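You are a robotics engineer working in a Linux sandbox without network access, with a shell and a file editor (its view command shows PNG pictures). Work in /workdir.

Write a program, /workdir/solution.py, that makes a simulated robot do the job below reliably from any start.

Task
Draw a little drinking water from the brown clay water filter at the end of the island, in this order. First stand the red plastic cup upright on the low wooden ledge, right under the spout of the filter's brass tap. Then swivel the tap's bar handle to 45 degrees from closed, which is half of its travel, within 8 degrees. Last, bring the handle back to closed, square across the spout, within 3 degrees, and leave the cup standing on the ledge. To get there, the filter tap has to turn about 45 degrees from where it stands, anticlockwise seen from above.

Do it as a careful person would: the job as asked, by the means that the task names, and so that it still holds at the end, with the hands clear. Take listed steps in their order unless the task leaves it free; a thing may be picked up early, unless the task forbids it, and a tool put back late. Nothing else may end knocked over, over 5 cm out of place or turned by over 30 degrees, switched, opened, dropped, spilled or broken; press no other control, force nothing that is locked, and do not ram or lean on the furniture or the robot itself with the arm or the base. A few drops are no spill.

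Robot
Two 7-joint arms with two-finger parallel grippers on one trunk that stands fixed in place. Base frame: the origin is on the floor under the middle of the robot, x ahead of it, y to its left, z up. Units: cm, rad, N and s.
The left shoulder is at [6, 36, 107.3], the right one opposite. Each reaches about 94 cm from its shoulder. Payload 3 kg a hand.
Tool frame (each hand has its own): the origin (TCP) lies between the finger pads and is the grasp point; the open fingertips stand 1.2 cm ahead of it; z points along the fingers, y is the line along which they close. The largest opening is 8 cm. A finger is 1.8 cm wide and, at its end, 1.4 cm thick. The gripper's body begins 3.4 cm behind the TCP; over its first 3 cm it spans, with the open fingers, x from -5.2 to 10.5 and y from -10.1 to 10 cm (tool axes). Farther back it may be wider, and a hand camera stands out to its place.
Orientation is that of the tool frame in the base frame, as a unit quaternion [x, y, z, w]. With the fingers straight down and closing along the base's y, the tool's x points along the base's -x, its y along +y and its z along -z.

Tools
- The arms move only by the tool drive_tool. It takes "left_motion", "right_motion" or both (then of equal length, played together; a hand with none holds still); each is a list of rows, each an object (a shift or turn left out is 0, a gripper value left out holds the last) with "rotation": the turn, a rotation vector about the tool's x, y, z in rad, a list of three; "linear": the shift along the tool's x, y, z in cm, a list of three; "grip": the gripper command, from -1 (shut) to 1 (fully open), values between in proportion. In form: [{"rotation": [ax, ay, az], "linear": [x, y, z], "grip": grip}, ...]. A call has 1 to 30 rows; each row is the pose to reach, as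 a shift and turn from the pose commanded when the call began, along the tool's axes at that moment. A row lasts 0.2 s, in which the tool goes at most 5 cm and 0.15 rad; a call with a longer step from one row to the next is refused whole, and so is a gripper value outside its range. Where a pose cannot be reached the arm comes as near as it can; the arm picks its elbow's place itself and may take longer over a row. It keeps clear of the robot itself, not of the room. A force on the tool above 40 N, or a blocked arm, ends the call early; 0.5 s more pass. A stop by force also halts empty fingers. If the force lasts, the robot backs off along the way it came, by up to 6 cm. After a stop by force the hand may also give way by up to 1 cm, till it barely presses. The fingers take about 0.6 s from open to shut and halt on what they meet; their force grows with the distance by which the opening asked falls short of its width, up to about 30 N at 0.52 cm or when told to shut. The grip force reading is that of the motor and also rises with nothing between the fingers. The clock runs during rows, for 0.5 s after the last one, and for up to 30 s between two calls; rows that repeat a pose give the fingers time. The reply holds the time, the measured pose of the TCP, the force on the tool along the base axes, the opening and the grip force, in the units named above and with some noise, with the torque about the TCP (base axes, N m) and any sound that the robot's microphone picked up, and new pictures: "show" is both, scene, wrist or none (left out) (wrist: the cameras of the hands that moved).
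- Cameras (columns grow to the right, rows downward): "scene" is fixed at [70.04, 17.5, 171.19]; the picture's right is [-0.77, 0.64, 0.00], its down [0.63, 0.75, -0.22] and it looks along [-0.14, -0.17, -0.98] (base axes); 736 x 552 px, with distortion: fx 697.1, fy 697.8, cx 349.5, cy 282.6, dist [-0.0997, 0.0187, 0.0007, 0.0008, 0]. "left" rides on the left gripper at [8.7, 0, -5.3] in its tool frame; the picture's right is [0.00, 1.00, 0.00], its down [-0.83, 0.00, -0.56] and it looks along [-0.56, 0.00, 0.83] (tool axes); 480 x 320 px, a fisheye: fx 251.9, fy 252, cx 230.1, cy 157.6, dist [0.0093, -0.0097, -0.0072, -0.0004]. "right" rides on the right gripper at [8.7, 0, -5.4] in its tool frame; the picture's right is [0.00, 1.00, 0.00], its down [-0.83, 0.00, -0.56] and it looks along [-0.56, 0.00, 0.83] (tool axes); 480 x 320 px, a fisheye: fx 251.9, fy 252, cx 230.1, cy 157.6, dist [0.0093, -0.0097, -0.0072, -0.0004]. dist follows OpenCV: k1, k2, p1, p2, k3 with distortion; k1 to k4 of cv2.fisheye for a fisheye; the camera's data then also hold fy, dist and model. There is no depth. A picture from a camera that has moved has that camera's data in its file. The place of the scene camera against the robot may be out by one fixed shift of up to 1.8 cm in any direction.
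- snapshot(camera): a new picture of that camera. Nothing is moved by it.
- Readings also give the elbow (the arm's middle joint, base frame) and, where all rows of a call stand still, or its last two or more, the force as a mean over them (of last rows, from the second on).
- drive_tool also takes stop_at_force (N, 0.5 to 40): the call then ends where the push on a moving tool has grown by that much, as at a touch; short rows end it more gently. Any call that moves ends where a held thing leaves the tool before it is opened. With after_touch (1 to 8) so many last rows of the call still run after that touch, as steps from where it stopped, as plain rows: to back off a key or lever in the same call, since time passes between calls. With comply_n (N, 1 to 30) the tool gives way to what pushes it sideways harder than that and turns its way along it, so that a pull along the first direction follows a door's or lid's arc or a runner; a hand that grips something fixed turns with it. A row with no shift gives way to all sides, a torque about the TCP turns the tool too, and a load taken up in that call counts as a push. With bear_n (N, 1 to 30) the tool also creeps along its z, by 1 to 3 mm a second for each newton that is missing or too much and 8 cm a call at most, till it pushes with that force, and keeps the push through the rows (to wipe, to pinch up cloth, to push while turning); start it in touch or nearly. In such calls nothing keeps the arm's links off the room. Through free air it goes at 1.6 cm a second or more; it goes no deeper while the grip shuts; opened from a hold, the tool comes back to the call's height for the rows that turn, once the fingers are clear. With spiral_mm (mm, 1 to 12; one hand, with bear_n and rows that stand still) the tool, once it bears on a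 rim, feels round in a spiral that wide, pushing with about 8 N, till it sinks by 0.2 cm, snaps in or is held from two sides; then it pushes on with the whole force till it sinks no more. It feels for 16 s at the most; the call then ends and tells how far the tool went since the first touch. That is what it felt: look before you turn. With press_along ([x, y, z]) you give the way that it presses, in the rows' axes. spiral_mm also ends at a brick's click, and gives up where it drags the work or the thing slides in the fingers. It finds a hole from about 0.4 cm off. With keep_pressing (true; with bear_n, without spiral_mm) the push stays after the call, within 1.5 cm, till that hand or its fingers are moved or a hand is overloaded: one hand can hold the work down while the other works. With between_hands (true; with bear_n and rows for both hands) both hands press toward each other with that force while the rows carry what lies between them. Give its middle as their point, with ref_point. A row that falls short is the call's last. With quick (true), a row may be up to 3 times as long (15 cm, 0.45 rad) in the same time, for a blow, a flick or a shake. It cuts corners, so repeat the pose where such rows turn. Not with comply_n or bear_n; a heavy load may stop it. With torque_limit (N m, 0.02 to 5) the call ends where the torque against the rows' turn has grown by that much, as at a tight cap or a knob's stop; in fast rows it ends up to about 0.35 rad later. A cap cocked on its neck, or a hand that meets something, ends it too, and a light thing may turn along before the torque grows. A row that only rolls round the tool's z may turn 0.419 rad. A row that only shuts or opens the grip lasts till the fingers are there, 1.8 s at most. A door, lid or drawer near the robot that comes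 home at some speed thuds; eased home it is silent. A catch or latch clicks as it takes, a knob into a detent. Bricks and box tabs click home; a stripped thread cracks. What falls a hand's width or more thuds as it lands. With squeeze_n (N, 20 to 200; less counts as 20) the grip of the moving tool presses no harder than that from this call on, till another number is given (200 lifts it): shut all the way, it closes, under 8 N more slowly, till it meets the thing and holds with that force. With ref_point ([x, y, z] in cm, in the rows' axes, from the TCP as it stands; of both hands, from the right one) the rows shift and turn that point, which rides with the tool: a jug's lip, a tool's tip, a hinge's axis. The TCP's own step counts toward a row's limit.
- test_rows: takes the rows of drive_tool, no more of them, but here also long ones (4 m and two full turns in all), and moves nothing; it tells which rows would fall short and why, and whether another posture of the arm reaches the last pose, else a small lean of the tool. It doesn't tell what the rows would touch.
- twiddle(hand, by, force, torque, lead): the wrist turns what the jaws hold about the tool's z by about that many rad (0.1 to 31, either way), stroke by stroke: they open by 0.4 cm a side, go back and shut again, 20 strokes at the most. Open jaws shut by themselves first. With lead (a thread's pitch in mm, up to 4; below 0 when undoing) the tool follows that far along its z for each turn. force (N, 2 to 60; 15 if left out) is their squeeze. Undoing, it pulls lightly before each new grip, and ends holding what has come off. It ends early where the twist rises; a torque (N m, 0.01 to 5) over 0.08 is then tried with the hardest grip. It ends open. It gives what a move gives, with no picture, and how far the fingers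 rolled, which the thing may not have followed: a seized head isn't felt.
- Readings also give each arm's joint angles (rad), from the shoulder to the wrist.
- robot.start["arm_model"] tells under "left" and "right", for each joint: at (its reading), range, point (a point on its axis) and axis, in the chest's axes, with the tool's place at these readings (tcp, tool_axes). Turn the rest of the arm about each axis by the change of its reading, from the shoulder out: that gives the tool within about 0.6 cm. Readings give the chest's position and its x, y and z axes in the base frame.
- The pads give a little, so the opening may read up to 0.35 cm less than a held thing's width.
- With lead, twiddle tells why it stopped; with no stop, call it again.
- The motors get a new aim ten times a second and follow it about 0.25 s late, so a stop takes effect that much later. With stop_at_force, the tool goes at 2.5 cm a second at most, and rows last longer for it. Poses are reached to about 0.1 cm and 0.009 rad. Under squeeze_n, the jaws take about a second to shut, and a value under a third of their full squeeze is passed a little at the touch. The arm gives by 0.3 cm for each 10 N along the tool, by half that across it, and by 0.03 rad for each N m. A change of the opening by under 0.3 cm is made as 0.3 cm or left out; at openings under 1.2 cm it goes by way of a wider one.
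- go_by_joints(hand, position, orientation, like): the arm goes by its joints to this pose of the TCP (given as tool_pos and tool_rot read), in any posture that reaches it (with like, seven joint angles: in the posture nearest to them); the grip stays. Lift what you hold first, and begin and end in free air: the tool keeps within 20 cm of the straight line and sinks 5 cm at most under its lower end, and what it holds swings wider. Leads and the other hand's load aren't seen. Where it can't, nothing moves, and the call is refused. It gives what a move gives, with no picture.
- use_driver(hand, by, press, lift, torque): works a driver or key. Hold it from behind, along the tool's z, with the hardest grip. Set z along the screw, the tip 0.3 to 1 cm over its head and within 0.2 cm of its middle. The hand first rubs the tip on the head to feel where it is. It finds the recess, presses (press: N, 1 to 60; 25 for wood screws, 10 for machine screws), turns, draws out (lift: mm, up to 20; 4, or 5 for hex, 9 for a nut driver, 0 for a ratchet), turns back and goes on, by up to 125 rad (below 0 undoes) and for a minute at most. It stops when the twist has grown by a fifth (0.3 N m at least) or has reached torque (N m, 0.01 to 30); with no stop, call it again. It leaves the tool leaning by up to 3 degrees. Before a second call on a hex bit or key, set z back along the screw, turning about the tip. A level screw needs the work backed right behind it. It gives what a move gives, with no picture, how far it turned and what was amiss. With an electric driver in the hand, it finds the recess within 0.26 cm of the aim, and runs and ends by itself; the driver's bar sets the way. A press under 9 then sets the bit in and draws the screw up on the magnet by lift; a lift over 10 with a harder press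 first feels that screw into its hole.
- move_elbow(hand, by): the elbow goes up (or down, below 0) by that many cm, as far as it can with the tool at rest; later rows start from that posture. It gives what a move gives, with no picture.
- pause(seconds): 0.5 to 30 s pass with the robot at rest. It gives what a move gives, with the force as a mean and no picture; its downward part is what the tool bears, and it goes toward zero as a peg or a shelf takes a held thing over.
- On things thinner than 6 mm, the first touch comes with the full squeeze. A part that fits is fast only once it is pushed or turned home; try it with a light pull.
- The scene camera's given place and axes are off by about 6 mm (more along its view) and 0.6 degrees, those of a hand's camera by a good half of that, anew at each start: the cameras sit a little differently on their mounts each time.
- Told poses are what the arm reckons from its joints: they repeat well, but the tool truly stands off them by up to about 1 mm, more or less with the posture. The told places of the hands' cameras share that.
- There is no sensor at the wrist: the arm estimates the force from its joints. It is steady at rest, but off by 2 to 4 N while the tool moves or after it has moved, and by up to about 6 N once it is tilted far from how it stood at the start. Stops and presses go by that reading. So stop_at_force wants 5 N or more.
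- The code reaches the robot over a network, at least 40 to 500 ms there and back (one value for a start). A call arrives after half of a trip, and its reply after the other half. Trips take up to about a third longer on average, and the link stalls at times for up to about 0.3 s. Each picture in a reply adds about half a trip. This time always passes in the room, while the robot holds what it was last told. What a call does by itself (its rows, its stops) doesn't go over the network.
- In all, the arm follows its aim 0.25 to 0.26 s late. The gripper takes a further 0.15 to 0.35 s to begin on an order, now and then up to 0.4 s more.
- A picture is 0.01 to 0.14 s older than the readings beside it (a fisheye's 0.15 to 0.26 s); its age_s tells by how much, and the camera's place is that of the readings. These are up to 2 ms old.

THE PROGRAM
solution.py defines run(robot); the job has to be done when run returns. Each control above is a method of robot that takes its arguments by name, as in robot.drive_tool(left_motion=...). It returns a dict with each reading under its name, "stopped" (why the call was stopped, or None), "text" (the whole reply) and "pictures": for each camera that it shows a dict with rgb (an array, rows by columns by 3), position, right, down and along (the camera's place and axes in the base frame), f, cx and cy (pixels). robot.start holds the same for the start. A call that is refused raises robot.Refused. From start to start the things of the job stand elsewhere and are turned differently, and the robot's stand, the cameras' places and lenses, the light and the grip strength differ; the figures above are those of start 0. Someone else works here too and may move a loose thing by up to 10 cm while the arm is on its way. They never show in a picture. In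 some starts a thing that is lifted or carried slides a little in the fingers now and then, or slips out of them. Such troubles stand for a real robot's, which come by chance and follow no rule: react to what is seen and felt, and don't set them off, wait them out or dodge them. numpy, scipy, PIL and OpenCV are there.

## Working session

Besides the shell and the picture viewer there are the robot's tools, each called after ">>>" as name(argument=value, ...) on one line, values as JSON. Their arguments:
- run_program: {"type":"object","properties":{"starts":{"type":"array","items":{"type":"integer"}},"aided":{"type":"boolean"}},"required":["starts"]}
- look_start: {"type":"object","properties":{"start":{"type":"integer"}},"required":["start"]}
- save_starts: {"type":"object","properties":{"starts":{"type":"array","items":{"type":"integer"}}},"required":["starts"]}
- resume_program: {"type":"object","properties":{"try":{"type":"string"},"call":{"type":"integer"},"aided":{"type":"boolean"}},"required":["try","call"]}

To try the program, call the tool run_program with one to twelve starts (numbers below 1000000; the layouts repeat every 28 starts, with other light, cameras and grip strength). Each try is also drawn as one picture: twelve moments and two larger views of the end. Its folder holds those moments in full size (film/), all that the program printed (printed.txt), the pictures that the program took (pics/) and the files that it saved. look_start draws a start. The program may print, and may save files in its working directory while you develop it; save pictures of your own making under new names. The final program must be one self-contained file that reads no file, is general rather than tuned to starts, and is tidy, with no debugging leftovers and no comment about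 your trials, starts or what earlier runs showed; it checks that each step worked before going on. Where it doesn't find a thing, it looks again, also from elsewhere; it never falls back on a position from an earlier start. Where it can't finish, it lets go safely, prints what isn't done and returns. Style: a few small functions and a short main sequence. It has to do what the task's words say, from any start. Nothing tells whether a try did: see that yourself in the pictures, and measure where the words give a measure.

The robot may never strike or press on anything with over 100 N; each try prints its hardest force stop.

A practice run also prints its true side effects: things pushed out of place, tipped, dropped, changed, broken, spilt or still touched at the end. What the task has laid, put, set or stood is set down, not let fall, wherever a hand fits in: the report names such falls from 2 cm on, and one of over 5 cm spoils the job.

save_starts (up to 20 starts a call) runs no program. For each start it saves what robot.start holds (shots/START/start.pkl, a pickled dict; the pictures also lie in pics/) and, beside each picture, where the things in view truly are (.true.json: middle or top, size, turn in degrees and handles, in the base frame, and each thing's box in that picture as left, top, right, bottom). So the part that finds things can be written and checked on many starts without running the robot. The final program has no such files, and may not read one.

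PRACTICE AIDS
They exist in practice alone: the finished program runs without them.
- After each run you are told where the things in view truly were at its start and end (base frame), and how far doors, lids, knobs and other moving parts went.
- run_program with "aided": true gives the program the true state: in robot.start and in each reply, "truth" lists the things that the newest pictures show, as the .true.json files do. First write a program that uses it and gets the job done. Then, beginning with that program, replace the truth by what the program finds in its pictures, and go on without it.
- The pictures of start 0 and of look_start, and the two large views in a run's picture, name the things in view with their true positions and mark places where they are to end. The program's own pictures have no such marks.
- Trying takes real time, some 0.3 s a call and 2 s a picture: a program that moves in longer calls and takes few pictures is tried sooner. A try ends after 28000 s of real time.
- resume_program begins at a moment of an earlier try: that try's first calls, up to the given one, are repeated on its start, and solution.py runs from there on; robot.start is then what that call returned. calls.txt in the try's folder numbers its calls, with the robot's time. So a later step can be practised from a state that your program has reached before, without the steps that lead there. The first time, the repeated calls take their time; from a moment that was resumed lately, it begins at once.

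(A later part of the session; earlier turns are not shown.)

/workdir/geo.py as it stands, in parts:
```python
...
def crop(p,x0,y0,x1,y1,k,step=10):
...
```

View /workdir/m5606.png

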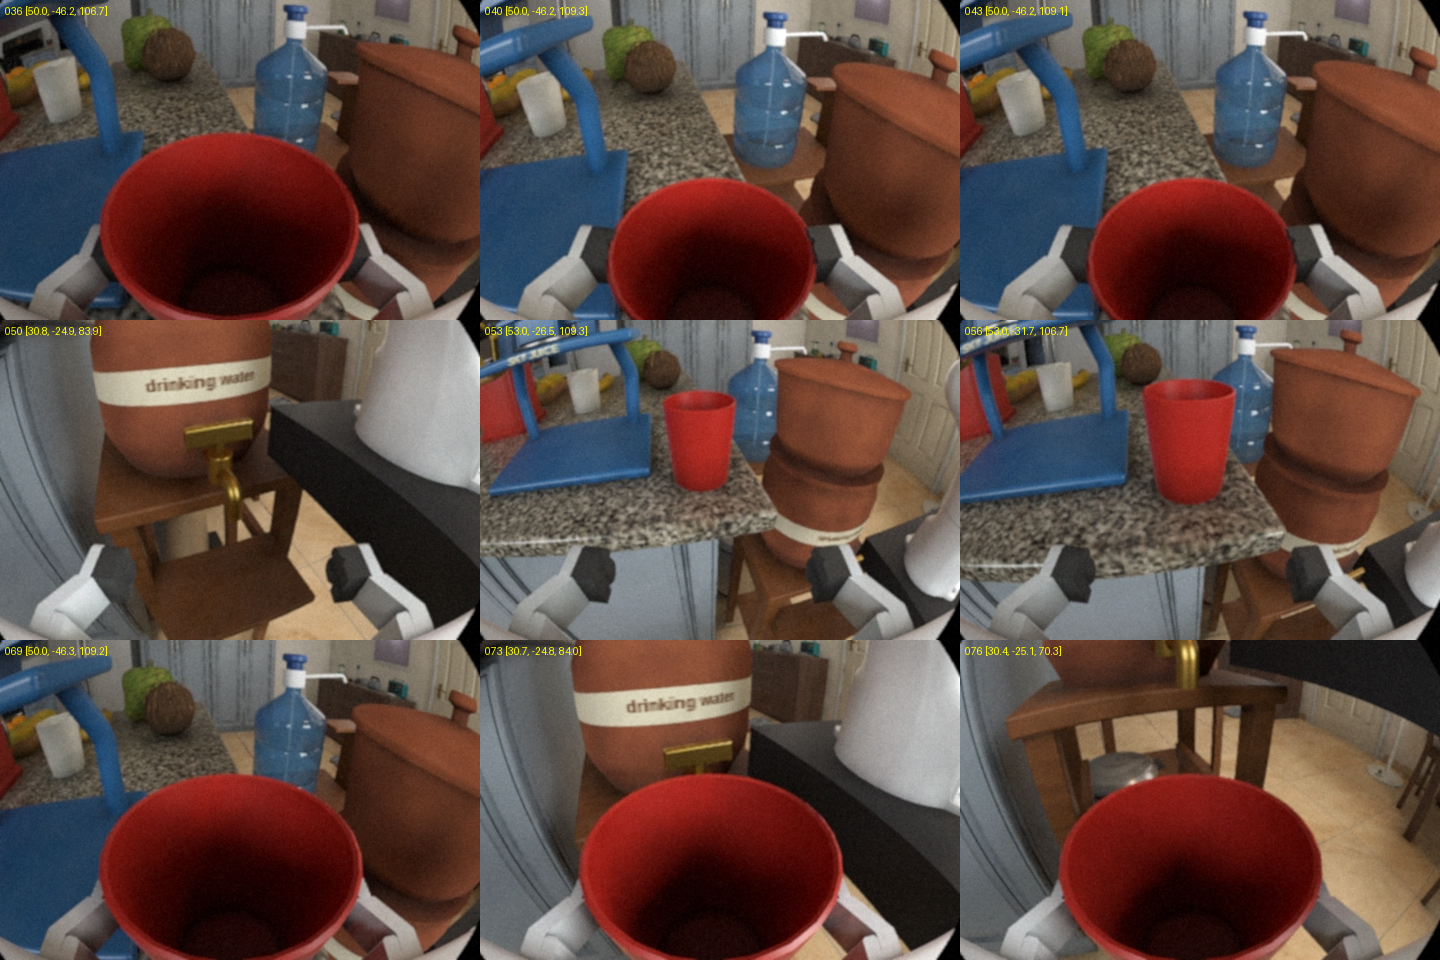

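>>> run_program(starts=[5612,5613,5614,5615,5616,5617,5618,5619,5620,5621,5622,5623], aided=false)

```text
start 5612: the program ran to its end; ended at 106 s after 65 calls; force stops 0; side effects: none; picture: runs/029_start5612/film.png
truly, at the start (base frame, cm): plastic cup middle [49.0, -52.0, 96.3], turned -90.0 degrees; filter's cup ledge top [24.0, -41.5, 52.6], turned -90.0 degrees; filter tap middle [24.0, -45.0, 73.7], turned to 0.0 degrees (shut 0.0, open 90.0); filter lid middle [24.0, -60.0, 105.5], turned -90.0 degrees; filter's top pot middle [24.0, -60.0, 95.5], turned -90.0 degrees; ice shaver disc middle [68.0, -61.5, 109.5], turned to 0.0 degrees (shut 0.0, open 360.0); ice shaver pusher middle [68.6, -61.5, 113.1], turned to -0.0 degrees (shut 0.0, open 115.0); ice shaver middle [67.5, -63.5, 104.0], turned 180.0 degrees
truly, at the end (base frame, cm): plastic cup middle [23.9, -40.9, 57.4], turned -104.0 degrees; filter's cup ledge top [24.0, -41.5, 52.6], turned -90.0 degrees; filter tap middle [24.0, -45.0, 73.7], turned to 0.0 degrees (shut 0.0, open 90.0); filter's top pot middle [24.0, -60.0, 95.5], turned -90.0 degrees; filter lid middle [24.0, -60.0, 105.5], turned -90.0 degrees
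truly, parts that move: filter tap turns from 0 (shut) to 90 (open) degrees: 0 at the start, 0 to 43.9 on the way, 0 at the end; ice shaver disc turns from 0 (shut) to 360 (open) degrees: 0 at the start, 0 to 0 on the way, 0 at the end; ice shaver pusher turns from 0 (shut) to 115 (open) degrees: -0 at the start, -0 to -0 on the way, -0 at the end; ice shaver wheel turns from 0 (shut) to 360 (open) degrees: 0 at the start, 0 to 0 on the way, 0 at the end
Done: the cup stands under the spout, and the tap was half open and is shut again.

start 5613: the program ran to its end; ended at 114 s after 65 calls; force stops 0; side effects: none; picture: runs/029_start5613/film.png
truly, at the start (base frame, cm): plastic cup middle [71.4, 5.0, 96.3], turned -45.0 degrees; filter's cup ledge top [46.3, -5.3, 52.6], turned -45.0 degrees; filter tap middle [48.8, -7.8, 73.7], turned to 0.0 degrees (shut 0.0, open 90.0); filter lid middle [59.4, -18.4, 105.5], turned -45.0 degrees; filter's top pot middle [59.4, -18.4, 95.5], turned -45.0 degrees; ice shaver pusher middle [92.0, 12.1, 113.1], turned to -0.0 degrees (shut 0.0, open 115.0); ice shaver disc middle [91.6, 11.7, 109.5], turned to 0.0 degrees (shut 0.0, open 360.0)
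truly, at the end (base frame, cm): plastic cup middle [46.3, -5.5, 57.4], turned -55.0 degrees; filter's cup ledge top [46.3, -5.3, 52.6], turned -45.0 degrees; filter tap middle [48.8, -7.8, 73.7], turned to 0.0 degrees (shut 0.0, open 90.0); filter's top pot middle [59.4, -18.4, 95.5], turned -45.0 degrees; filter lid middle [59.4, -18.4, 105.5], turned -45.0 degrees
truly, parts that move: filter tap turns from 0 (shut) to 90 (open) degrees: 0 at the start, 0 to 43.8 on the way, 0 at the end; ice shaver pusher turns from 0 (shut) to 115 (open) degrees: -0 at the start, -0 to -0 on the way, -0 at the end; ice shaver disc turns from 0 (shut) to 360 (open) degrees: 0 at the start, 0 to 0 on the way, 0 at the end; ice shaver wheel turns from 0 (shut) to 360 (open) degrees: 0 at the start, 0 to 0 on the way, 0 at the end
Done: the cup stands under the spout, and the tap was half open and is shut again.

start 5614: the program ran to its end; ended at 134 s after 65 calls; force stops 0; side effects: none; picture: runs/029_start5614/film.png
truly, at the start (base frame, cm): plastic cup middle [78.5, 12.0, 96.3], turned -45.0 degrees; filter's cup ledge top [53.4, 1.8, 52.6], turned -45.0 degrees; filter tap middle [55.9, -0.7, 73.7], turned to 0.0 degrees (shut 0.0, open 90.0); filter lid middle [66.5, -11.3, 105.5], turned -45.0 degrees; filter's top pot middle [66.5, -11.3, 95.5], turned -45.0 degrees
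truly, at the end (base frame, cm): plastic cup middle [53.7, 1.9, 57.4], turned -49.0 degrees; filter's cup ledge top [53.4, 1.8, 52.6], turned -45.0 degrees; filter tap middle [55.9, -0.7, 73.7], turned to 0.0 degrees (shut 0.0, open 90.0); filter's top pot middle [66.5, -11.3, 95.5], turned -45.0 degrees; filter lid middle [66.5, -11.3, 105.5], turned -45.0 degrees
truly, parts that move: filter tap turns from 0 (shut) to 90 (open) degrees: 0 at the start, 0 to 45.9 on the way, 0 at the end; ice shaver pusher turns from 0 (shut) to 115 (open) degrees: -0 at the start, -0 to -0 on the way, -0 at the end; ice shaver disc turns from 0 (shut) to 360 (open) degrees: 0 at the start, 0 to 0 on the way, 0 at the end; ice shaver wheel turns from 0 (shut) to 360 (open) degrees: 0 at the start, 0 to 0 on the way, 0 at the end
Done: the cup stands under the spout, and the tap was half open and is shut again.

start 5615: the program ran to its end; ended at 111 s after 65 calls; force stops 0; side effects: none; picture: runs/029_start5615/film.png
truly, at the start (base frame, cm): plastic cup middle [71.4, 12.0, 96.3], turned -45.0 degrees; filter's cup ledge top [46.3, 1.8, 52.6], turned -45.0 degrees; filter tap middle [48.8, -0.7, 73.7], turned to 0.0 degrees (shut 0.0, open 90.0); filter lid middle [59.4, -11.3, 105.5], turned -45.0 degrees; filter's top pot middle [59.4, -11.3, 95.5], turned -45.0 degrees; ice shaver pusher middle [92.0, 19.2, 113.1], turned to -0.0 degrees (shut 0.0, open 115.0); ice shaver disc middle [91.6, 18.8, 109.5], turned to 0.0 degrees (shut 0.0, open 360.0)
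truly, at the end (base frame, cm): plastic cup middle [46.4, 1.7, 57.4], turned -56.0 degrees; filter's cup ledge top [46.3, 1.8, 52.6], turned -45.0 degrees; filter tap middle [48.8, -0.7, 73.7], turned to 0.0 degrees (shut 0.0, open 90.0); filter's top pot middle [59.4, -11.3, 95.5], turned -45.0 degrees; filter lid middle [59.4, -11.3, 105.5], turned -45.0 degrees
truly, parts that move: filter tap turns from 0 (shut) to 90 (open) degrees: 0 at the start, 0 to 44.5 on the way, 0 at the end; ice shaver pusher turns from 0 (shut) to 115 (open) degrees: -0 at the start, -0 to -0 on the way, -0 at the end; ice shaver disc turns from 0 (shut) to 360 (open) degrees: 0 at the start, 0 to 0 on the way, 0 at the end; ice shaver wheel turns from 0 (shut) to 360 (open) degrees: 0 at the start, 0 to 0 on the way, 0 at the end
Done: the cup stands under the spout, and the tap was half open and is shut again.

start 5616: the program ran to its end; ended at 107 s after 67 calls; force stops 0; side effects: none; picture: runs/029_start5616/film.png
truly, at the start (base frame, cm): plastic cup middle [58.7, 14.8, 96.3], turned 45.0 degrees; filter's cup ledge top [68.9, -10.3, 52.6], turned 45.0 degrees; filter tap middle [71.4, -7.8, 73.7], turned to 0.0 degrees (shut 0.0, open 90.0); ice shaver pusher middle [51.5, 35.4, 113.1], turned to -0.0 degrees (shut 0.0, open 115.0); ice shaver disc middle [52.0, 35.0, 109.5], turned to 0.0 degrees (shut 0.0, open 360.0); ice shaver middle [53.7, 36.1, 104.0], turned -45.0 degrees; ice shaver wheel middle [46.6, 49.6, 112.2], turned to 0.0 degrees (shut 0.0, open 360.0); filter lid middle [82.0, 2.8, 105.5], turned 45.0 degrees; plastic cup middle [67.5, 54.8, 96.3], turned 45.0 degrees; filter's top pot middle [82.0, 2.8, 95.5], turned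 45.0 degrees
truly, at the end (base frame, cm): plastic cup middle [69.0, -10.0, 57.4], turned 35.0 degrees; filter's cup ledge top [68.9, -10.3, 52.6], turned 45.0 degrees; filter tap middle [71.4, -7.8, 73.7], turned to 0.0 degrees (shut 0.0, open 90.0); ice shaver pusher middle [51.5, 35.4, 113.1], turned to -0.0 degrees (shut 0.0, open 115.0); ice shaver wheel middle [46.6, 49.6, 112.2], turned to 0.0 degrees (shut 0.0, open 360.0); ice shaver disc middle [52.0, 35.0, 109.5], turned to 0.0 degrees (shut 0.0, open 360.0); filter's top pot middle [82.0, 2.8, 95.5], turned 45.0 degrees; ice shaver middle [53.7, 36.1, 104.0], turned -45.0 degrees; scale pan middle [50.9, 67.9, 112.7], turned 45.0 degrees; filter lid middle [82.0, 2.8, 105.5], turned 45.0 degrees
truly, parts that move: filter tap turns from 0 (shut) to 90 (open) degrees: 0 at the start, 0 to 43.9 on the way, 0 at the end; ice shaver pusher turns from 0 (shut) to 115 (open) degrees: -0 at the start, -0 to -0 on the way, -0 at the end; ice shaver disc turns from 0 (shut) to 360 (open) degrees: 0 at the start, 0 to 0 on the way, 0 at the end; ice shaver wheel turns from 0 (shut) to 360 (open) degrees: 0 at the start, 0 to 0 on the way, 0 at the end; market scale plate slides from -3 (shut) to 22 (open) mm: -0 at the start, -0 to -0 on the way, -0 at the end
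Done: the cup stands under the spout, and the tap was half open and is shut again.

start 5617: the program ran to its end; ended at 127 s after 65 calls; force stops 0; side effects: none; picture: runs/029_start5617/film.png
truly, at the start (base frame, cm): plastic cup middle [71.4, 4.9, 96.3], turned -45.0 degrees; filter's cup ledge top [46.3, -5.3, 52.6], turned -45.0 degrees; filter tap middle [48.8, -7.8, 73.7], turned to 0.0 degrees (shut 0.0, open 90.0); filter lid middle [59.4, -18.4, 105.5], turned -45.0 degrees; filter's top pot middle [59.4, -18.4, 95.5], turned -45.0 degrees; ice shaver pusher middle [92.0, 12.1, 113.1], turned to -0.0 degrees (shut 0.0, open 115.0); ice shaver disc middle [91.6, 11.7, 109.5], turned to 0.0 degrees (shut 0.0, open 360.0)
truly, at the end (base frame, cm): plastic cup middle [46.4, -5.4, 57.4], turned -55.0 degrees; filter's cup ledge top [46.3, -5.3, 52.6], turned -45.0 degrees; filter tap middle [48.8, -7.8, 73.7], turned to 0.0 degrees (shut 0.0, open 90.0); filter's top pot middle [59.4, -18.4, 95.5], turned -45.0 degrees; filter lid middle [59.4, -18.4, 105.5], turned -45.0 degrees
truly, parts that move: filter tap turns from 0 (shut) to 90 (open) degrees: 0 at the start, 0 to 44.2 on the way, 0 at the end; ice shaver pusher turns from 0 (shut) to 115 (open) degrees: -0 at the start, -0 to -0 on the way, -0 at the end; ice shaver disc turns from 0 (shut) to 360 (open) degrees: 0 at the start, 0 to 0 on the way, 0 at the end; ice shaver wheel turns from 0 (shut) to 360 (open) degrees: 0 at the start, 0 to 0 on the way, 0 at the end
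Done: the cup stands under the spout, and the tap was half open and is shut again.

start 5618: the program ran to its end; ended at 103 s after 65 calls; force stops 0; side effects: none; picture: runs/029_start5618/film.png
truly, at the start (base frame, cm): plastic cup middle [78.5, 12.0, 96.3], turned -45.0 degrees; filter's cup ledge top [53.4, 1.8, 52.6], turned -45.0 degrees; filter tap middle [55.9, -0.7, 73.7], turned to 0.0 degrees (shut 0.0, open 90.0); filter lid middle [66.5, -11.3, 105.5], turned -45.0 degrees; filter's top pot middle [66.5, -11.3, 95.5], turned -45.0 degrees; ice shaver pusher middle [99.1, 19.2, 113.1], turned to -0.0 degrees (shut 0.0, open 115.0); ice shaver disc middle [98.6, 18.7, 109.5], turned to 0.0 degrees (shut 0.0, open 360.0); ice shaver middle [99.7, 17.0, 104.0], turned -135.0 degrees
truly, at the end (base frame, cm): plastic cup middle [53.7, 1.5, 57.4], turned -55.0 degrees; filter's cup ledge top [53.4, 1.8, 52.6], turned -45.0 degrees; filter tap middle [55.9, -0.7, 73.7], turned to 0.0 degrees (shut 0.0, open 90.0); filter's top pot middle [66.5, -11.3, 95.5], turned -45.0 degrees; filter lid middle [66.5, -11.3, 105.5], turned -45.0 degrees
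truly, parts that move: filter tap turns from 0 (shut) to 90 (open) degrees: 0 at the start, 0 to 44.2 on the way, 0 at the end; ice shaver pusher turns from 0 (shut) to 115 (open) degrees: -0 at the start, -0 to -0 on the way, -0 at the end; ice shaver disc turns from 0 (shut) to 360 (open) degrees: 0 at the start, 0 to 0 on the way, 0 at the end; ice shaver wheel turns from 0 (shut) to 360 (open) degrees: 0 at the start, 0 to 0 on the way, 0 at the end
Done: the cup stands under the spout, and the tap was half open and is shut again.

start 5619: the program ran to its end; ended at 118 s after 65 calls; force stops 0; side effects: none; picture: runs/029_start5619/film.png
truly, at the start (base frame, cm): plastic cup middle [75.0, 1.4, 96.3], turned -45.0 degrees; filter's cup ledge top [49.9, -8.8, 52.6], turned -45.0 degrees; filter tap middle [52.3, -11.3, 73.7], turned to 0.0 degrees (shut 0.0, open 90.0); filter lid middle [62.9, -21.9, 105.5], turned -45.0 degrees; filter's top pot middle [62.9, -21.9, 95.5], turned -45.0 degrees; ice shaver pusher middle [95.5, 8.6, 113.1], turned to -0.0 degrees (shut 0.0, open 115.0); ice shaver disc middle [95.1, 8.1, 109.5], turned to 0.0 degrees (shut 0.0, open 360.0)
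truly, at the end (base frame, cm): plastic cup middle [50.0, -8.9, 57.4], turned -55.0 degrees; filter's cup ledge top [49.9, -8.8, 52.6], turned -45.0 degrees; filter tap middle [52.3, -11.3, 73.7], turned to 0.0 degrees (shut 0.0, open 90.0); filter's top pot middle [62.9, -21.9, 95.5], turned -45.0 degrees; filter lid middle [62.9, -21.9, 105.5], turned -45.0 degrees
truly, parts that move: filter tap turns from 0 (shut) to 90 (open) degrees: 0 at the start, 0 to 44.3 on the way, 0 at the end; ice shaver pusher turns from 0 (shut) to 115 (open) degrees: -0 at the start, -0 to -0 on the way, -0 at the end; ice shaver disc turns from 0 (shut) to 360 (open) degrees: 0 at the start, 0 to 0 on the way, 0 at the end; ice shaver wheel turns from 0 (shut) to 360 (open) degrees: 0 at the start, 0 to 0 on the way, 0 at the end
Done: the cup stands under the spout, and the tap was half open and is shut again.

start 5620: the program ran to its end; ended at 107 s after 69 calls; force stops 0; side effects: none; picture: runs/029_start5620/film.png
truly, at the start (base frame, cm): plastic cup middle [75.0, 1.4, 96.3], turned -45.0 degrees; filter's cup ledge top [49.9, -8.8, 52.6], turned -45.0 degrees; filter tap middle [52.3, -11.3, 73.7], turned to 0.0 degrees (shut 0.0, open 90.0); filter lid middle [62.9, -21.9, 105.5], turned -45.0 degrees; filter's top pot middle [62.9, -21.9, 95.5], turned -45.0 degrees; ice shaver pusher middle [95.5, 8.6, 113.1], turned to -0.0 degrees (shut 0.0, open 115.0); ice shaver disc middle [95.1, 8.2, 109.5], turned to 0.0 degrees (shut 0.0, open 360.0)
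truly, at the end (base frame, cm): plastic cup middle [49.8, -8.9, 57.4], turned -60.0 degrees; filter's cup ledge top [49.9, -8.8, 52.6], turned -45.0 degrees; filter tap middle [52.3, -11.3, 73.7], turned to 0.0 degrees (shut 0.0, open 90.0); filter's top pot middle [62.9, -21.9, 95.5], turned -45.0 degrees; filter lid middle [62.9, -21.9, 105.5], turned -45.0 degrees
truly, parts that move: filter tap turns from 0 (shut) to 90 (open) degrees: 0 at the start, 0 to 43.7 on the way, 0 at the end; ice shaver pusher turns from 0 (shut) to 115 (open) degrees: -0 at the start, -0 to -0 on the way, -0 at the end; ice shaver disc turns from 0 (shut) to 360 (open) degrees: 0 at the start, 0 to 0 on the way, 0 at the end; ice shaver wheel turns from 0 (shut) to 360 (open) degrees: 0 at the start, 0 to 0 on the way, 0 at the end
Done: the cup stands under the spout, and the tap was half open and is shut again.

start 5621: the program ran to its end; ended at 105 s after 65 calls; force stops 0; side effects: none; picture: runs/029_start5621/film.png
truly, at the start (base frame, cm): plastic cup middle [74.9, 8.5, 96.3], turned -45.0 degrees; filter's cup ledge top [49.9, -1.7, 52.6], turned -45.0 degrees; filter tap middle [52.3, -4.2, 73.7], turned to 0.0 degrees (shut 0.0, open 90.0); filter lid middle [62.9, -14.8, 105.5], turned -45.0 degrees; filter's top pot middle [62.9, -14.8, 95.5], turned -45.0 degrees; ice shaver disc middle [95.1, 15.2, 109.5], turned to 0.0 degrees (shut 0.0, open 360.0); ice shaver pusher middle [95.5, 15.7, 113.1], turned to -0.0 degrees (shut 0.0, open 115.0)
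truly, at the end (base frame, cm): plastic cup middle [49.9, -1.9, 57.4], turned -54.0 degrees; filter's cup ledge top [49.9, -1.7, 52.6], turned -45.0 degrees; filter tap middle [52.3, -4.2, 73.7], turned to 0.0 degrees (shut 0.0, open 90.0); filter's top pot middle [62.9, -14.8, 95.5], turned -45.0 degrees; filter lid middle [62.9, -14.8, 105.5], turned -45.0 degrees
truly, parts that move: filter tap turns from 0 (shut) to 90 (open) degrees: 0 at the start, 0 to 44.9 on the way, 0 at the end; ice shaver disc turns from 0 (shut) to 360 (open) degrees: 0 at the start, 0 to 0 on the way, 0 at the end; ice shaver pusher turns from 0 (shut) to 115 (open) degrees: -0 at the start, -0 to -0 on the way, -0 at the end; ice shaver wheel turns from 0 (shut) to 360 (open) degrees: 0 at the start, 0 to 0 on the way, 0 at the end
Done: the cup stands under the spout, and the tap was half open and is shut again.

start 5622: the program ran to its end; ended at 105 s after 65 calls; force stops 0; side effects: none; picture: runs/029_start5622/film.png
truly, at the start (base frame, cm): plastic cup middle [58.7, 14.8, 96.3], turned 45.0 degrees; filter's cup ledge top [68.9, -10.3, 52.6], turned 45.0 degrees; filter tap middle [71.4, -7.8, 73.7], turned to 0.0 degrees (shut 0.0, open 90.0); ice shaver pusher middle [51.5, 35.4, 113.1], turned to -0.0 degrees (shut 0.0, open 115.0); ice shaver disc middle [52.0, 35.0, 109.5], turned to 0.0 degrees (shut 0.0, open 360.0); ice shaver middle [53.7, 36.1, 104.0], turned -45.0 degrees; ice shaver wheel middle [46.6, 49.6, 112.2], turned to 0.0 degrees (shut 0.0, open 360.0); filter lid middle [82.0, 2.8, 105.5], turned 45.0 degrees; filter's top pot middle [82.0, 2.8, 95.5], turned 45.0 degrees
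truly, at the end (base frame, cm): plastic cup middle [69.1, -9.8, 57.4], turned 35.0 degrees; filter's cup ledge top [68.9, -10.3, 52.6], turned 45.0 degrees; filter tap middle [71.4, -7.8, 73.7], turned to 0.0 degrees (shut 0.0, open 90.0); ice shaver pusher middle [51.5, 35.4, 113.1], turned to -0.0 degrees (shut 0.0, open 115.0); ice shaver wheel middle [46.6, 49.6, 112.2], turned to 0.0 degrees (shut 0.0, open 360.0); ice shaver disc middle [52.0, 35.0, 109.5], turned to 0.0 degrees (shut 0.0, open 360.0); filter's top pot middle [82.0, 2.8, 95.5], turned 45.0 degrees; ice shaver middle [53.7, 36.1, 104.0], turned -45.0 degrees; scale pan middle [50.9, 67.9, 112.7], turned 45.0 degrees; filter lid middle [82.0, 2.8, 105.5], turned 45.0 degrees
truly, parts that move: filter tap turns from 0 (shut) to 90 (open) degrees: 0 at the start, 0 to 44 on the way, 0 at the end; ice shaver pusher turns from 0 (shut) to 115 (open) degrees: -0 at the start, -0 to -0 on the way, -0 at the end; ice shaver disc turns from 0 (shut) to 360 (open) degrees: 0 at the start, 0 to 0 on the way, 0 at the end; ice shaver wheel turns from 0 (shut) to 360 (open) degrees: 0 at the start, 0 to 0 on the way, 0 at the end; market scale plate slides from -3 (shut) to 22 (open) mm: -0 at the start, -0 to -0 on the way, -0 at the end
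Done: the cup stands under the spout, and the tap was half open and is shut again.

start 5623: the program ran to its end; ended at 120 s after 65 calls; force stops 0; side effects: none; picture: runs/029_start5623/film.png
truly, at the start (base frame, cm): plastic cup middle [75.0, 1.4, 96.3], turned -45.0 degrees; filter's cup ledge top [49.9, -8.8, 52.6], turned -45.0 degrees; filter tap middle [52.3, -11.3, 73.7], turned to 0.0 degrees (shut 0.0, open 90.0); filter lid middle [62.9, -21.9, 105.5], turned -45.0 degrees; filter's top pot middle [62.9, -21.9, 95.5], turned -45.0 degrees; ice shaver pusher middle [95.5, 8.6, 113.1], turned to -0.0 degrees (shut 0.0, open 115.0); ice shaver disc middle [95.1, 8.2, 109.5], turned to 0.0 degrees (shut 0.0, open 360.0)
truly, at the end (base frame, cm): plastic cup middle [49.9, -9.0, 57.4], turned -58.0 degrees; filter's cup ledge top [49.9, -8.8, 52.6], turned -45.0 degrees; filter tap middle [52.3, -11.3, 73.7], turned to 0.0 degrees (shut 0.0, open 90.0); filter's top pot middle [62.9, -21.9, 95.5], turned -45.0 degrees; filter lid middle [62.9, -21.9, 105.5], turned -45.0 degrees
truly, parts that move: filter tap turns from 0 (shut) to 90 (open) degrees: 0 at the start, 0 to 44.6 on the way, 0 at the end; ice shaver pusher turns from 0 (shut) to 115 (open) degrees: -0 at the start, -0 to -0 on the way, -0 at the end; ice shaver disc turns from 0 (shut) to 360 (open) degrees: 0 at the start, 0 to 0 on the way, 0 at the end; ice shaver wheel turns from 0 (shut) to 360 (open) degrees: 0 at the start, 0 to 0 on the way, 0 at the end
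Done: the cup stands under the spout, and the tap was half open and is shut again.
```

>>> run_program(starts=[5624,5625,5626,5627,5628,5629,5630,5631,5632,5633,5634,5635], aided=false)

```text
start 5624: the program ran to its end; ended at 102 s after 65 calls; force stops 0; side effects: none; picture: runs/030_start5624/film.png
truly, at the start (base frame, cm): plastic cup middle [78.5, 5.0, 96.3], turned -45.0 degrees; filter's cup ledge top [53.4, -5.3, 52.6], turned -45.0 degrees; filter tap middle [55.9, -7.8, 73.7], turned to 0.0 degrees (shut 0.0, open 90.0); filter lid middle [66.5, -18.4, 105.5], turned -45.0 degrees; filter's top pot middle [66.5, -18.4, 95.5], turned -45.0 degrees; ice shaver pusher middle [99.1, 12.1, 113.1], turned to -0.0 degrees (shut 0.0, open 115.0); ice shaver disc middle [98.6, 11.7, 109.5], turned to 0.0 degrees (shut 0.0, open 360.0)
truly, at the end (base frame, cm): plastic cup middle [53.6, -4.9, 57.4], turned -50.0 degrees; filter's cup ledge top [53.4, -5.3, 52.6], turned -45.0 degrees; filter tap middle [55.9, -7.8, 73.7], turned to 0.0 degrees (shut 0.0, open 90.0); filter's top pot middle [66.5, -18.4, 95.5], turned -45.0 degrees; filter lid middle [66.5, -18.4, 105.5], turned -45.0 degrees
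truly, parts that move: filter tap turns from 0 (shut) to 90 (open) degrees: 0 at the start, 0 to 43.9 on the way, 0 at the end; ice shaver pusher turns from 0 (shut) to 115 (open) degrees: -0 at the start, -0 to -0 on the way, -0 at the end; ice shaver disc turns from 0 (shut) to 360 (open) degrees: 0 at the start, 0 to 0 on the way, 0 at the end; ice shaver wheel turns from 0 (shut) to 360 (open) degrees: 0 at the start, 0 to 0 on the way, 0 at the end
Done: the cup stands under the spout, and the tap was half open and is shut again.

start 5625: the program ran to its end; ended at 113 s after 65 calls; force stops 0; side effects: none; picture: runs/030_start5625/film.png
truly, at the start (base frame, cm): plastic cup middle [75.0, 8.5, 96.3], turned -45.0 degrees; filter's cup ledge top [49.9, -1.8, 52.6], turned -45.0 degrees; filter tap middle [52.3, -4.2, 73.7], turned to 0.0 degrees (shut 0.0, open 90.0); filter lid middle [62.9, -14.8, 105.5], turned -45.0 degrees; filter's top pot middle [62.9, -14.8, 95.5], turned -45.0 degrees; ice shaver pusher middle [95.5, 15.6, 113.1], turned to -0.0 degrees (shut 0.0, open 115.0); ice shaver disc middle [95.1, 15.2, 109.5], turned to 0.0 degrees (shut 0.0, open 360.0)
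truly, at the end (base frame, cm): plastic cup middle [49.9, -1.8, 57.4], turned -59.0 degrees; filter's cup ledge top [49.9, -1.8, 52.6], turned -45.0 degrees; filter tap middle [52.3, -4.2, 73.7], turned to 0.0 degrees (shut 0.0, open 90.0); filter's top pot middle [62.9, -14.8, 95.5], turned -45.0 degrees; filter lid middle [62.9, -14.8, 105.5], turned -45.0 degrees
truly, parts that move: filter tap turns from 0 (shut) to 90 (open) degrees: 0 at the start, 0 to 44.4 on the way, 0 at the end; ice shaver pusher turns from 0 (shut) to 115 (open) degrees: -0 at the start, -0 to -0 on the way, -0 at the end; ice shaver disc turns from 0 (shut) to 360 (open) degrees: 0 at the start, 0 to 0 on the way, 0 at the end; ice shaver wheel turns from 0 (shut) to 360 (open) degrees: 0 at the start, 0 to 0 on the way, 0 at the end
Done: the cup stands under the spout, and the tap was half open and is shut again.

start 5626: the program ran to its end; ended at 107 s after 69 calls; force stops 0; side effects: none; picture: runs/030_start5626/film.png
truly, at the start (base frame, cm): plastic cup middle [58.7, 14.8, 96.3], turned 45.0 degrees; filter's cup ledge top [68.9, -10.3, 52.6], turned 45.0 degrees; filter tap middle [71.4, -7.8, 73.7], turned to 0.0 degrees (shut 0.0, open 90.0); ice shaver disc middle [52.0, 35.0, 109.5], turned to 0.0 degrees (shut 0.0, open 360.0); ice shaver pusher middle [51.5, 35.4, 113.1], turned to -0.0 degrees (shut 0.0, open 115.0); ice shaver middle [53.7, 36.1, 104.0], turned -45.0 degrees; ice shaver wheel middle [46.6, 49.6, 112.2], turned to 0.0 degrees (shut 0.0, open 360.0); filter lid middle [82.0, 2.8, 105.5], turned 45.0 degrees; filter's top pot middle [82.0, 2.8, 95.5], turned 45.0 degrees; plastic cup middle [67.5, 54.8, 96.3],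 turned 45.0 degrees
truly, at the end (base frame, cm): plastic cup middle [69.2, -10.2, 57.4], turned 35.0 degrees; filter's cup ledge top [68.9, -10.3, 52.6], turned 45.0 degrees; filter tap middle [71.4, -7.8, 73.7], turned to 0.0 degrees (shut 0.0, open 90.0); ice shaver pusher middle [51.5, 35.4, 113.1], turned to -0.0 degrees (shut 0.0, open 115.0); ice shaver wheel middle [46.6, 49.6, 112.2], turned to 0.0 degrees (shut 0.0, open 360.0); ice shaver disc middle [52.0, 35.0, 109.5], turned to 0.0 degrees (shut 0.0, open 360.0); filter's top pot middle [82.0, 2.8, 95.5], turned 45.0 degrees; ice shaver middle [53.7, 36.1, 104.0], turned -45.0 degrees; scale pan middle [50.9, 67.9, 112.7], turned 45.0 degrees; filter lid middle [82.0, 2.8, 105.5], turned 45.0 degrees
truly, parts that move: filter tap turns from 0 (shut) to 90 (open) degrees: 0 at the start, 0 to 44.8 on the way, 0 at the end; ice shaver disc turns from 0 (shut) to 360 (open) degrees: 0 at the start, 0 to 0 on the way, 0 at the end; ice shaver pusher turns from 0 (shut) to 115 (open) degrees: -0 at the start, -0 to -0 on the way, -0 at the end; ice shaver wheel turns from 0 (shut) to 360 (open) degrees: 0 at the start, 0 to 0 on the way, 0 at the end; market scale plate slides from -3 (shut) to 22 (open) mm: -0 at the start, -0 to -0 on the way, -0 at the end
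Done: the cup stands under the spout, and the tap was half open and is shut again.

start 5627: the program ran to its end; ended at 113 s after 65 calls; force stops 0; side effects: none; picture: runs/030_start5627/film.png
truly, at the start (base frame, cm): plastic cup middle [75.0, 1.4, 96.3], turned -45.0 degrees; filter's cup ledge top [49.9, -8.8, 52.6], turned -45.0 degrees; filter tap middle [52.3, -11.3, 73.7], turned to 0.0 degrees (shut 0.0, open 90.0); filter lid middle [62.9, -21.9, 105.5], turned -45.0 degrees; filter's top pot middle [62.9, -21.9, 95.5], turned -45.0 degrees; ice shaver pusher middle [95.5, 8.6, 113.1], turned to -0.0 degrees (shut 0.0, open 115.0); ice shaver disc middle [95.1, 8.2, 109.5], turned to 0.0 degrees (shut 0.0, open 360.0); ice shaver middle [96.2, 6.4, 104.0], turned -135.0 degrees
truly, at the end (base frame, cm): plastic cup middle [50.1, -9.1, 57.4], turned -55.0 degrees; filter's cup ledge top [49.9, -8.8, 52.6], turned -45.0 degrees; filter tap middle [52.3, -11.3, 73.7], turned to 0.0 degrees (shut 0.0, open 90.0); filter's top pot middle [62.9, -21.9, 95.5], turned -45.0 degrees; filter lid middle [62.9, -21.9, 105.5], turned -45.0 degrees
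truly, parts that move: filter tap turns from 0 (shut) to 90 (open) degrees: 0 at the start, 0 to 46.8 on the way, 0 at the end; ice shaver pusher turns from 0 (shut) to 115 (open) degrees: -0 at the start, -0 to -0 on the way, -0 at the end; ice shaver disc turns from 0 (shut) to 360 (open) degrees: 0 at the start, 0 to 0 on the way, 0 at the end; ice shaver wheel turns from 0 (shut) to 360 (open) degrees: 0 at the start, 0 to 0 on the way, 0 at the end
Done: the cup stands under the spout, and the tap was half open and is shut again.

start 5628: the program ran to its end; ended at 112 s after 65 calls; force stops 0; side effects: none; picture: runs/030_start5628/film.png
truly, at the start (base frame, cm): plastic cup middle [78.5, 12.1, 96.3], turned -45.0 degrees; filter's cup ledge top [53.4, 1.8, 52.6], turned -45.0 degrees; filter tap middle [55.9, -0.7, 73.7], turned to 0.0 degrees (shut 0.0, open 90.0); filter lid middle [66.5, -11.3, 105.5], turned -45.0 degrees; filter's top pot middle [66.5, -11.3, 95.5], turned -45.0 degrees
truly, at the end (base frame, cm): plastic cup middle [53.5, 1.8, 57.4], turned -55.0 degrees; filter's cup ledge top [53.4, 1.8, 52.6], turned -45.0 degrees; filter tap middle [55.9, -0.7, 73.7], turned to 0.0 degrees (shut 0.0, open 90.0); filter's top pot middle [66.5, -11.3, 95.5], turned -45.0 degrees; filter lid middle [66.5, -11.3, 105.5], turned -45.0 degrees
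truly, parts that move: filter tap turns from 0 (shut) to 90 (open) degrees: 0 at the start, 0 to 46 on the way, 0 at the end; ice shaver pusher turns from 0 (shut) to 115 (open) degrees: -0 at the start, -0 to -0 on the way, -0 at the end; ice shaver disc turns from 0 (shut) to 360 (open) degrees: 0 at the start, 0 to 0 on the way, 0 at the end; ice shaver wheel turns from 0 (shut) to 360 (open) degrees: 0 at the start, 0 to 0 on the way, 0 at the end
Done: the cup stands under the spout, and the tap was half open and is shut again.

start 5629: the program ran to its end; ended at 102 s after 65 calls; force stops 0; side effects: none; picture: runs/030_start5629/film.png
truly, at the start (base frame, cm): plastic cup middle [49.0, -52.0, 96.3], turned -90.0 degrees; filter's cup ledge top [24.0, -41.5, 52.6], turned -90.0 degrees; filter tap middle [24.0, -45.0, 73.7], turned to 0.0 degrees (shut 0.0, open 90.0); filter lid middle [24.0, -60.0, 105.5], turned -90.0 degrees; filter's top pot middle [24.0, -60.0, 95.5], turned -90.0 degrees; ice shaver disc middle [68.0, -61.5, 109.5], turned to 0.0 degrees (shut 0.0, open 360.0); ice shaver pusher middle [68.6, -61.5, 113.1], turned to -0.0 degrees (shut 0.0, open 115.0); ice shaver middle [67.5, -63.5, 104.0], turned 180.0 degrees
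truly, at the end (base frame, cm): plastic cup middle [24.3, -41.3, 57.4], turned -89.0 degrees; filter's cup ledge top [24.0, -41.5, 52.6], turned -90.0 degrees; filter tap middle [24.0, -45.0, 73.7], turned to 0.0 degrees (shut 0.0, open 90.0); filter's top pot middle [24.0, -60.0, 95.5], turned -90.0 degrees; filter lid middle [24.0, -60.0, 105.5], turned -90.0 degrees
truly, parts that move: filter tap turns from 0 (shut) to 90 (open) degrees: 0 at the start, 0 to 44.9 on the way, 0 at the end; ice shaver disc turns from 0 (shut) to 360 (open) degrees: 0 at the start, 0 to 0 on the way, 0 at the end; ice shaver pusher turns from 0 (shut) to 115 (open) degrees: -0 at the start, -0 to -0 on the way, -0 at the end; ice shaver wheel turns from 0 (shut) to 360 (open) degrees: 0 at the start, 0 to 0 on the way, 0 at the end
Done: the cup stands under the spout, and the tap was half open and is shut again.

start 5630: the program ran to its end; ended at 109 s after 69 calls; force stops 0; side effects: none; picture: runs/030_start5630/film.png
truly, at the start (base frame, cm): plastic cup middle [75.0, 1.4, 96.3], turned -45.0 degrees; filter's cup ledge top [49.9, -8.8, 52.6], turned -45.0 degrees; filter tap middle [52.3, -11.3, 73.7], turned to 0.0 degrees (shut 0.0, open 90.0); filter lid middle [62.9, -21.9, 105.5], turned -45.0 degrees; filter's top pot middle [62.9, -21.9, 95.5], turned -45.0 degrees
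truly, at the end (base frame, cm): plastic cup middle [50.4, -8.9, 57.4], turned -51.0 degrees; filter's cup ledge top [49.9, -8.8, 52.6], turned -45.0 degrees; filter tap middle [52.3, -11.3, 73.7], turned to 0.0 degrees (shut 0.0, open 90.0); filter's top pot middle [62.9, -21.9, 95.5], turned -45.0 degrees; filter lid middle [62.9, -21.9, 105.5], turned -45.0 degrees
truly, parts that move: filter tap turns from 0 (shut) to 90 (open) degrees: 0 at the start, 0 to 45.8 on the way, 0 at the end; ice shaver pusher turns from 0 (shut) to 115 (open) degrees: -0 at the start, -0 to -0 on the way, -0 at the end; ice shaver disc turns from 0 (shut) to 360 (open) degrees: 0 at the start, 0 to 0 on the way, 0 at the end; ice shaver wheel turns from 0 (shut) to 360 (open) degrees: 0 at the start, 0 to 0 on the way, 0 at the end
Done: the cup stands under the spout, and the tap was half open and is shut again.

start 5631: the program ran to its end; ended at 123 s after 67 calls; force stops 0; side effects: none; picture: runs/030_start5631/film.png
truly, at the start (base frame, cm): plastic cup middle [58.7, 14.8, 96.3], turned 45.0 degrees; filter's cup ledge top [68.9, -10.3, 52.6], turned 45.0 degrees; filter tap middle [71.4, -7.8, 73.7], turned to 0.0 degrees (shut 0.0, open 90.0); ice shaver pusher middle [51.5, 35.4, 113.1], turned to -0.0 degrees (shut 0.0, open 115.0); ice shaver disc middle [52.0, 35.0, 109.5], turned to 0.0 degrees (shut 0.0, open 360.0); ice shaver middle [53.7, 36.1, 104.0], turned -45.0 degrees; ice shaver wheel middle [46.6, 49.6, 112.2], turned to 0.0 degrees (shut 0.0, open 360.0); filter lid middle [82.0, 2.8, 105.5], turned 45.0 degrees; plastic cup middle [67.5, 54.8, 96.3], turned 45.0 degrees; filter's top pot middle [82.0, 2.8, 95.5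], turned 45.0 degrees
truly, at the end (base frame, cm): plastic cup middle [69.1, -10.0, 57.4], turned 36.0 degrees; filter's cup ledge top [68.9, -10.3, 52.6], turned 45.0 degrees; filter tap middle [71.4, -7.8, 73.7], turned to 0.0 degrees (shut 0.0, open 90.0); ice shaver pusher middle [51.5, 35.4, 113.1], turned to -0.0 degrees (shut 0.0, open 115.0); ice shaver wheel middle [46.6, 49.6, 112.2], turned to 0.0 degrees (shut 0.0, open 360.0); ice shaver disc middle [52.0, 35.0, 109.5], turned to 0.0 degrees (shut 0.0, open 360.0); filter's top pot middle [82.0, 2.8, 95.5], turned 45.0 degrees; ice shaver middle [53.7, 36.1, 104.0], turned -45.0 degrees; scale pan middle [50.9, 67.9, 112.7], turned 45.0 degrees; filter lid middle [82.0, 2.8, 105.5], turned 45.0 degrees
truly, parts that move: filter tap turns from 0 (shut) to 90 (open) degrees: 0 at the start, 0 to 44.5 on the way, 0 at the end; ice shaver pusher turns from 0 (shut) to 115 (open) degrees: -0 at the start, -0 to -0 on the way, -0 at the end; ice shaver disc turns from 0 (shut) to 360 (open) degrees: 0 at the start, 0 to 0 on the way, 0 at the end; ice shaver wheel turns from 0 (shut) to 360 (open) degrees: 0 at the start, 0 to 0 on the way, 0 at the end; market scale plate slides from -3 (shut) to 22 (open) mm: -0 at the start, -0 to -0 on the way, -0 at the end
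Done: the cup stands under the spout, and the tap was half open and is shut again.

start 5632: the program ran to its end; ended at 121 s after 65 calls; force stops 0; side effects: none; picture: runs/030_start5632/film.png
truly, at the start (base frame, cm): plastic cup middle [71.4, 5.0, 96.3], turned -45.0 degrees; filter's cup ledge top [46.3, -5.3, 52.6], turned -45.0 degrees; filter tap middle [48.8, -7.8, 73.7], turned to 0.0 degrees (shut 0.0, open 90.0); filter lid middle [59.4, -18.4, 105.5], turned -45.0 degrees; filter's top pot middle [59.4, -18.4, 95.5], turned -45.0 degrees; ice shaver pusher middle [92.0, 12.1, 113.1], turned to -0.0 degrees (shut 0.0, open 115.0); ice shaver disc middle [91.6, 11.7, 109.5], turned to 0.0 degrees (shut 0.0, open 360.0); ice shaver middle [92.6, 9.9, 104.0], turned -135.0 degrees
truly, at the end (base frame, cm): plastic cup middle [46.5, -5.2, 57.4], turned -49.0 degrees; filter's cup ledge top [46.3, -5.3, 52.6], turned -45.0 degrees; filter tap middle [48.8, -7.8, 73.7], turned to 0.0 degrees (shut 0.0, open 90.0); filter's top pot middle [59.4, -18.4, 95.5], turned -45.0 degrees; filter lid middle [59.4, -18.4, 105.5], turned -45.0 degrees
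truly, parts that move: filter tap turns from 0 (shut) to 90 (open) degrees: 0 at the start, 0 to 43.1 on the way, 0 at the end; ice shaver pusher turns from 0 (shut) to 115 (open) degrees: -0 at the start, -0 to -0 on the way, -0 at the end; ice shaver disc turns from 0 (shut) to 360 (open) degrees: 0 at the start, 0 to 0 on the way, 0 at the end; ice shaver wheel turns from 0 (shut) to 360 (open) degrees: 0 at the start, 0 to 0 on the way, 0 at the end
Done: the cup stands under the spout, and the tap was half open and is shut again.

start 5633: the program ran to its end; ended at 127 s after 69 calls; force stops 0; side effects: none; picture: runs/030_start5633/film.png
truly, at the start (base frame, cm): plastic cup middle [71.4, 12.0, 96.3], turned -45.0 degrees; filter's cup ledge top [46.3, 1.8, 52.6], turned -45.0 degrees; filter tap middle [48.8, -0.7, 73.7], turned to 0.0 degrees (shut 0.0, open 90.0); filter lid middle [59.4, -11.3, 105.5], turned -45.0 degrees; filter's top pot middle [59.4, -11.3, 95.5], turned -45.0 degrees; ice shaver disc middle [91.6, 18.8, 109.5], turned to 0.0 degrees (shut 0.0, open 360.0); ice shaver pusher middle [92.0, 19.2, 113.1], turned to -0.0 degrees (shut 0.0, open 115.0); ice shaver middle [92.6, 17.0, 104.0], turned -135.0 degrees
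truly, at the end (base frame, cm): plastic cup middle [46.1, 1.9, 57.4], turned -56.0 degrees; filter's cup ledge top [46.3, 1.8, 52.6], turned -45.0 degrees; filter tap middle [48.8, -0.7, 73.7], turned to 0.0 degrees (shut 0.0, open 90.0); filter's top pot middle [59.4, -11.3, 95.5], turned -45.0 degrees; filter lid middle [59.4, -11.3, 105.5], turned -45.0 degrees
truly, parts that move: filter tap turns from 0 (shut) to 90 (open) degrees: 0 at the start, 0 to 44.6 on the way, 0 at the end; ice shaver disc turns from 0 (shut) to 360 (open) degrees: 0 at the start, 0 to 0 on the way, 0 at the end; ice shaver pusher turns from 0 (shut) to 115 (open) degrees: -0 at the start, -0 to -0 on the way, -0 at the end; ice shaver wheel turns from 0 (shut) to 360 (open) degrees: 0 at the start, 0 to 0 on the way, 0 at the end
Done: the cup stands under the spout, and the tap was half open and is shut again.

start 5634: the program ran to its end; ended at 106 s after 65 calls; force stops 0; side effects: none; picture: runs/030_start5634/film.png
truly, at the start (base frame, cm): plastic cup middle [49.0, -52.0, 96.3], turned -90.0 degrees; filter's cup ledge top [24.0, -41.5, 52.6], turned -90.0 degrees; filter tap middle [24.0, -45.0, 73.7], turned to 0.0 degrees (shut 0.0, open 90.0); filter lid middle [24.0, -60.0, 105.5], turned -90.0 degrees; filter's top pot middle [24.0, -60.0, 95.5], turned -90.0 degrees; ice shaver disc middle [68.0, -61.5, 109.5], turned to 0.0 degrees (shut 0.0, open 360.0); ice shaver pusher middle [68.6, -61.5, 113.1], turned to -0.0 degrees (shut 0.0, open 115.0); ice shaver middle [67.5, -63.5, 104.0], turned 180.0 degrees
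truly, at the end (base frame, cm): plastic cup middle [24.4, -41.6, 57.4], turned -100.0 degrees; filter's cup ledge top [24.0, -41.5, 52.6], turned -90.0 degrees; filter tap middle [24.0, -45.0, 73.7], turned to -0.0 degrees (shut 0.0, open 90.0); filter's top pot middle [24.0, -60.0, 95.5], turned -90.0 degrees; filter lid middle [24.0, -60.0, 105.5], turned -90.0 degrees
truly, parts that move: filter tap turns from 0 (shut) to 90 (open) degrees: 0 at the start, 0 to 45.4 on the way, -0 at the end; ice shaver disc turns from 0 (shut) to 360 (open) degrees: 0 at the start, 0 to 0 on the way, 0 at the end; ice shaver pusher turns from 0 (shut) to 115 (open) degrees: -0 at the start, -0 to -0 on the way, -0 at the end; ice shaver wheel turns from 0 (shut) to 360 (open) degrees: 0 at the start, 0 to 0 on the way, 0 at the end
Done: the cup stands under the spout, and the tap was half open and is shut again.

start 5635: the program ran to its end; ended at 105 s after 65 calls; force stops 0; side effects: none; picture: runs/030_start5635/film.png
truly, at the start (base frame, cm): plastic cup middle [78.5, 5.0, 96.3], turned -45.0 degrees; filter's cup ledge top [53.4, -5.3, 52.6], turned -45.0 degrees; filter tap middle [55.9, -7.8, 73.7], turned to 0.0 degrees (shut 0.0, open 90.0); filter lid middle [66.5, -18.4, 105.5], turned -45.0 degrees; filter's top pot middle [66.5, -18.4, 95.5], turned -45.0 degrees
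truly, at the end (base frame, cm): plastic cup middle [53.7, -5.2, 57.4], turned -53.0 degrees; filter's cup ledge top [53.4, -5.3, 52.6], turned -45.0 degrees; filter tap middle [55.9, -7.8, 73.7], turned to 0.0 degrees (shut 0.0, open 90.0); filter's top pot middle [66.5, -18.4, 95.5], turned -45.0 degrees; filter lid middle [66.5, -18.4, 105.5], turned -45.0 degrees
truly, parts that move: filter tap turns from 0 (shut) to 90 (open) degrees: 0 at the start, 0 to 45.6 on the way, 0 at the end; ice shaver pusher turns from 0 (shut) to 115 (open) degrees: -0 at the start, -0 to -0 on the way, -0 at the end; ice shaver disc turns from 0 (shut) to 360 (open) degrees: 0 at the start, 0 to 0 on the way, 0 at the end; ice shaver wheel turns from 0 (shut) to 360 (open) degrees: 0 at the start, 0 to 0 on the way, 0 at the end
Done: the cup stands under the spout, and the tap was half open and is shut again.
```

```bash
cd /workdir && cmp solution.py runs/030_start5635/solution.py && cmp solution.py final.py && echo same && python3 -c "
from PIL import Image, ImageDraw
W=Image.new('RGB',(1600,800))
for i,s in enumerate(range(5624,5636)):
    im=Image.open(f'runs/030_start{s}/film.png').convert('RGB').crop((660,600,1260,1000)).resize((400,266))
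    ImageDraw.Draw(im).text((5,250),str(s),fill='white')
    W.paste(im,(400*(i%4),266*(i//4)))
W.save('ends030.png')"
```

```text
same
```

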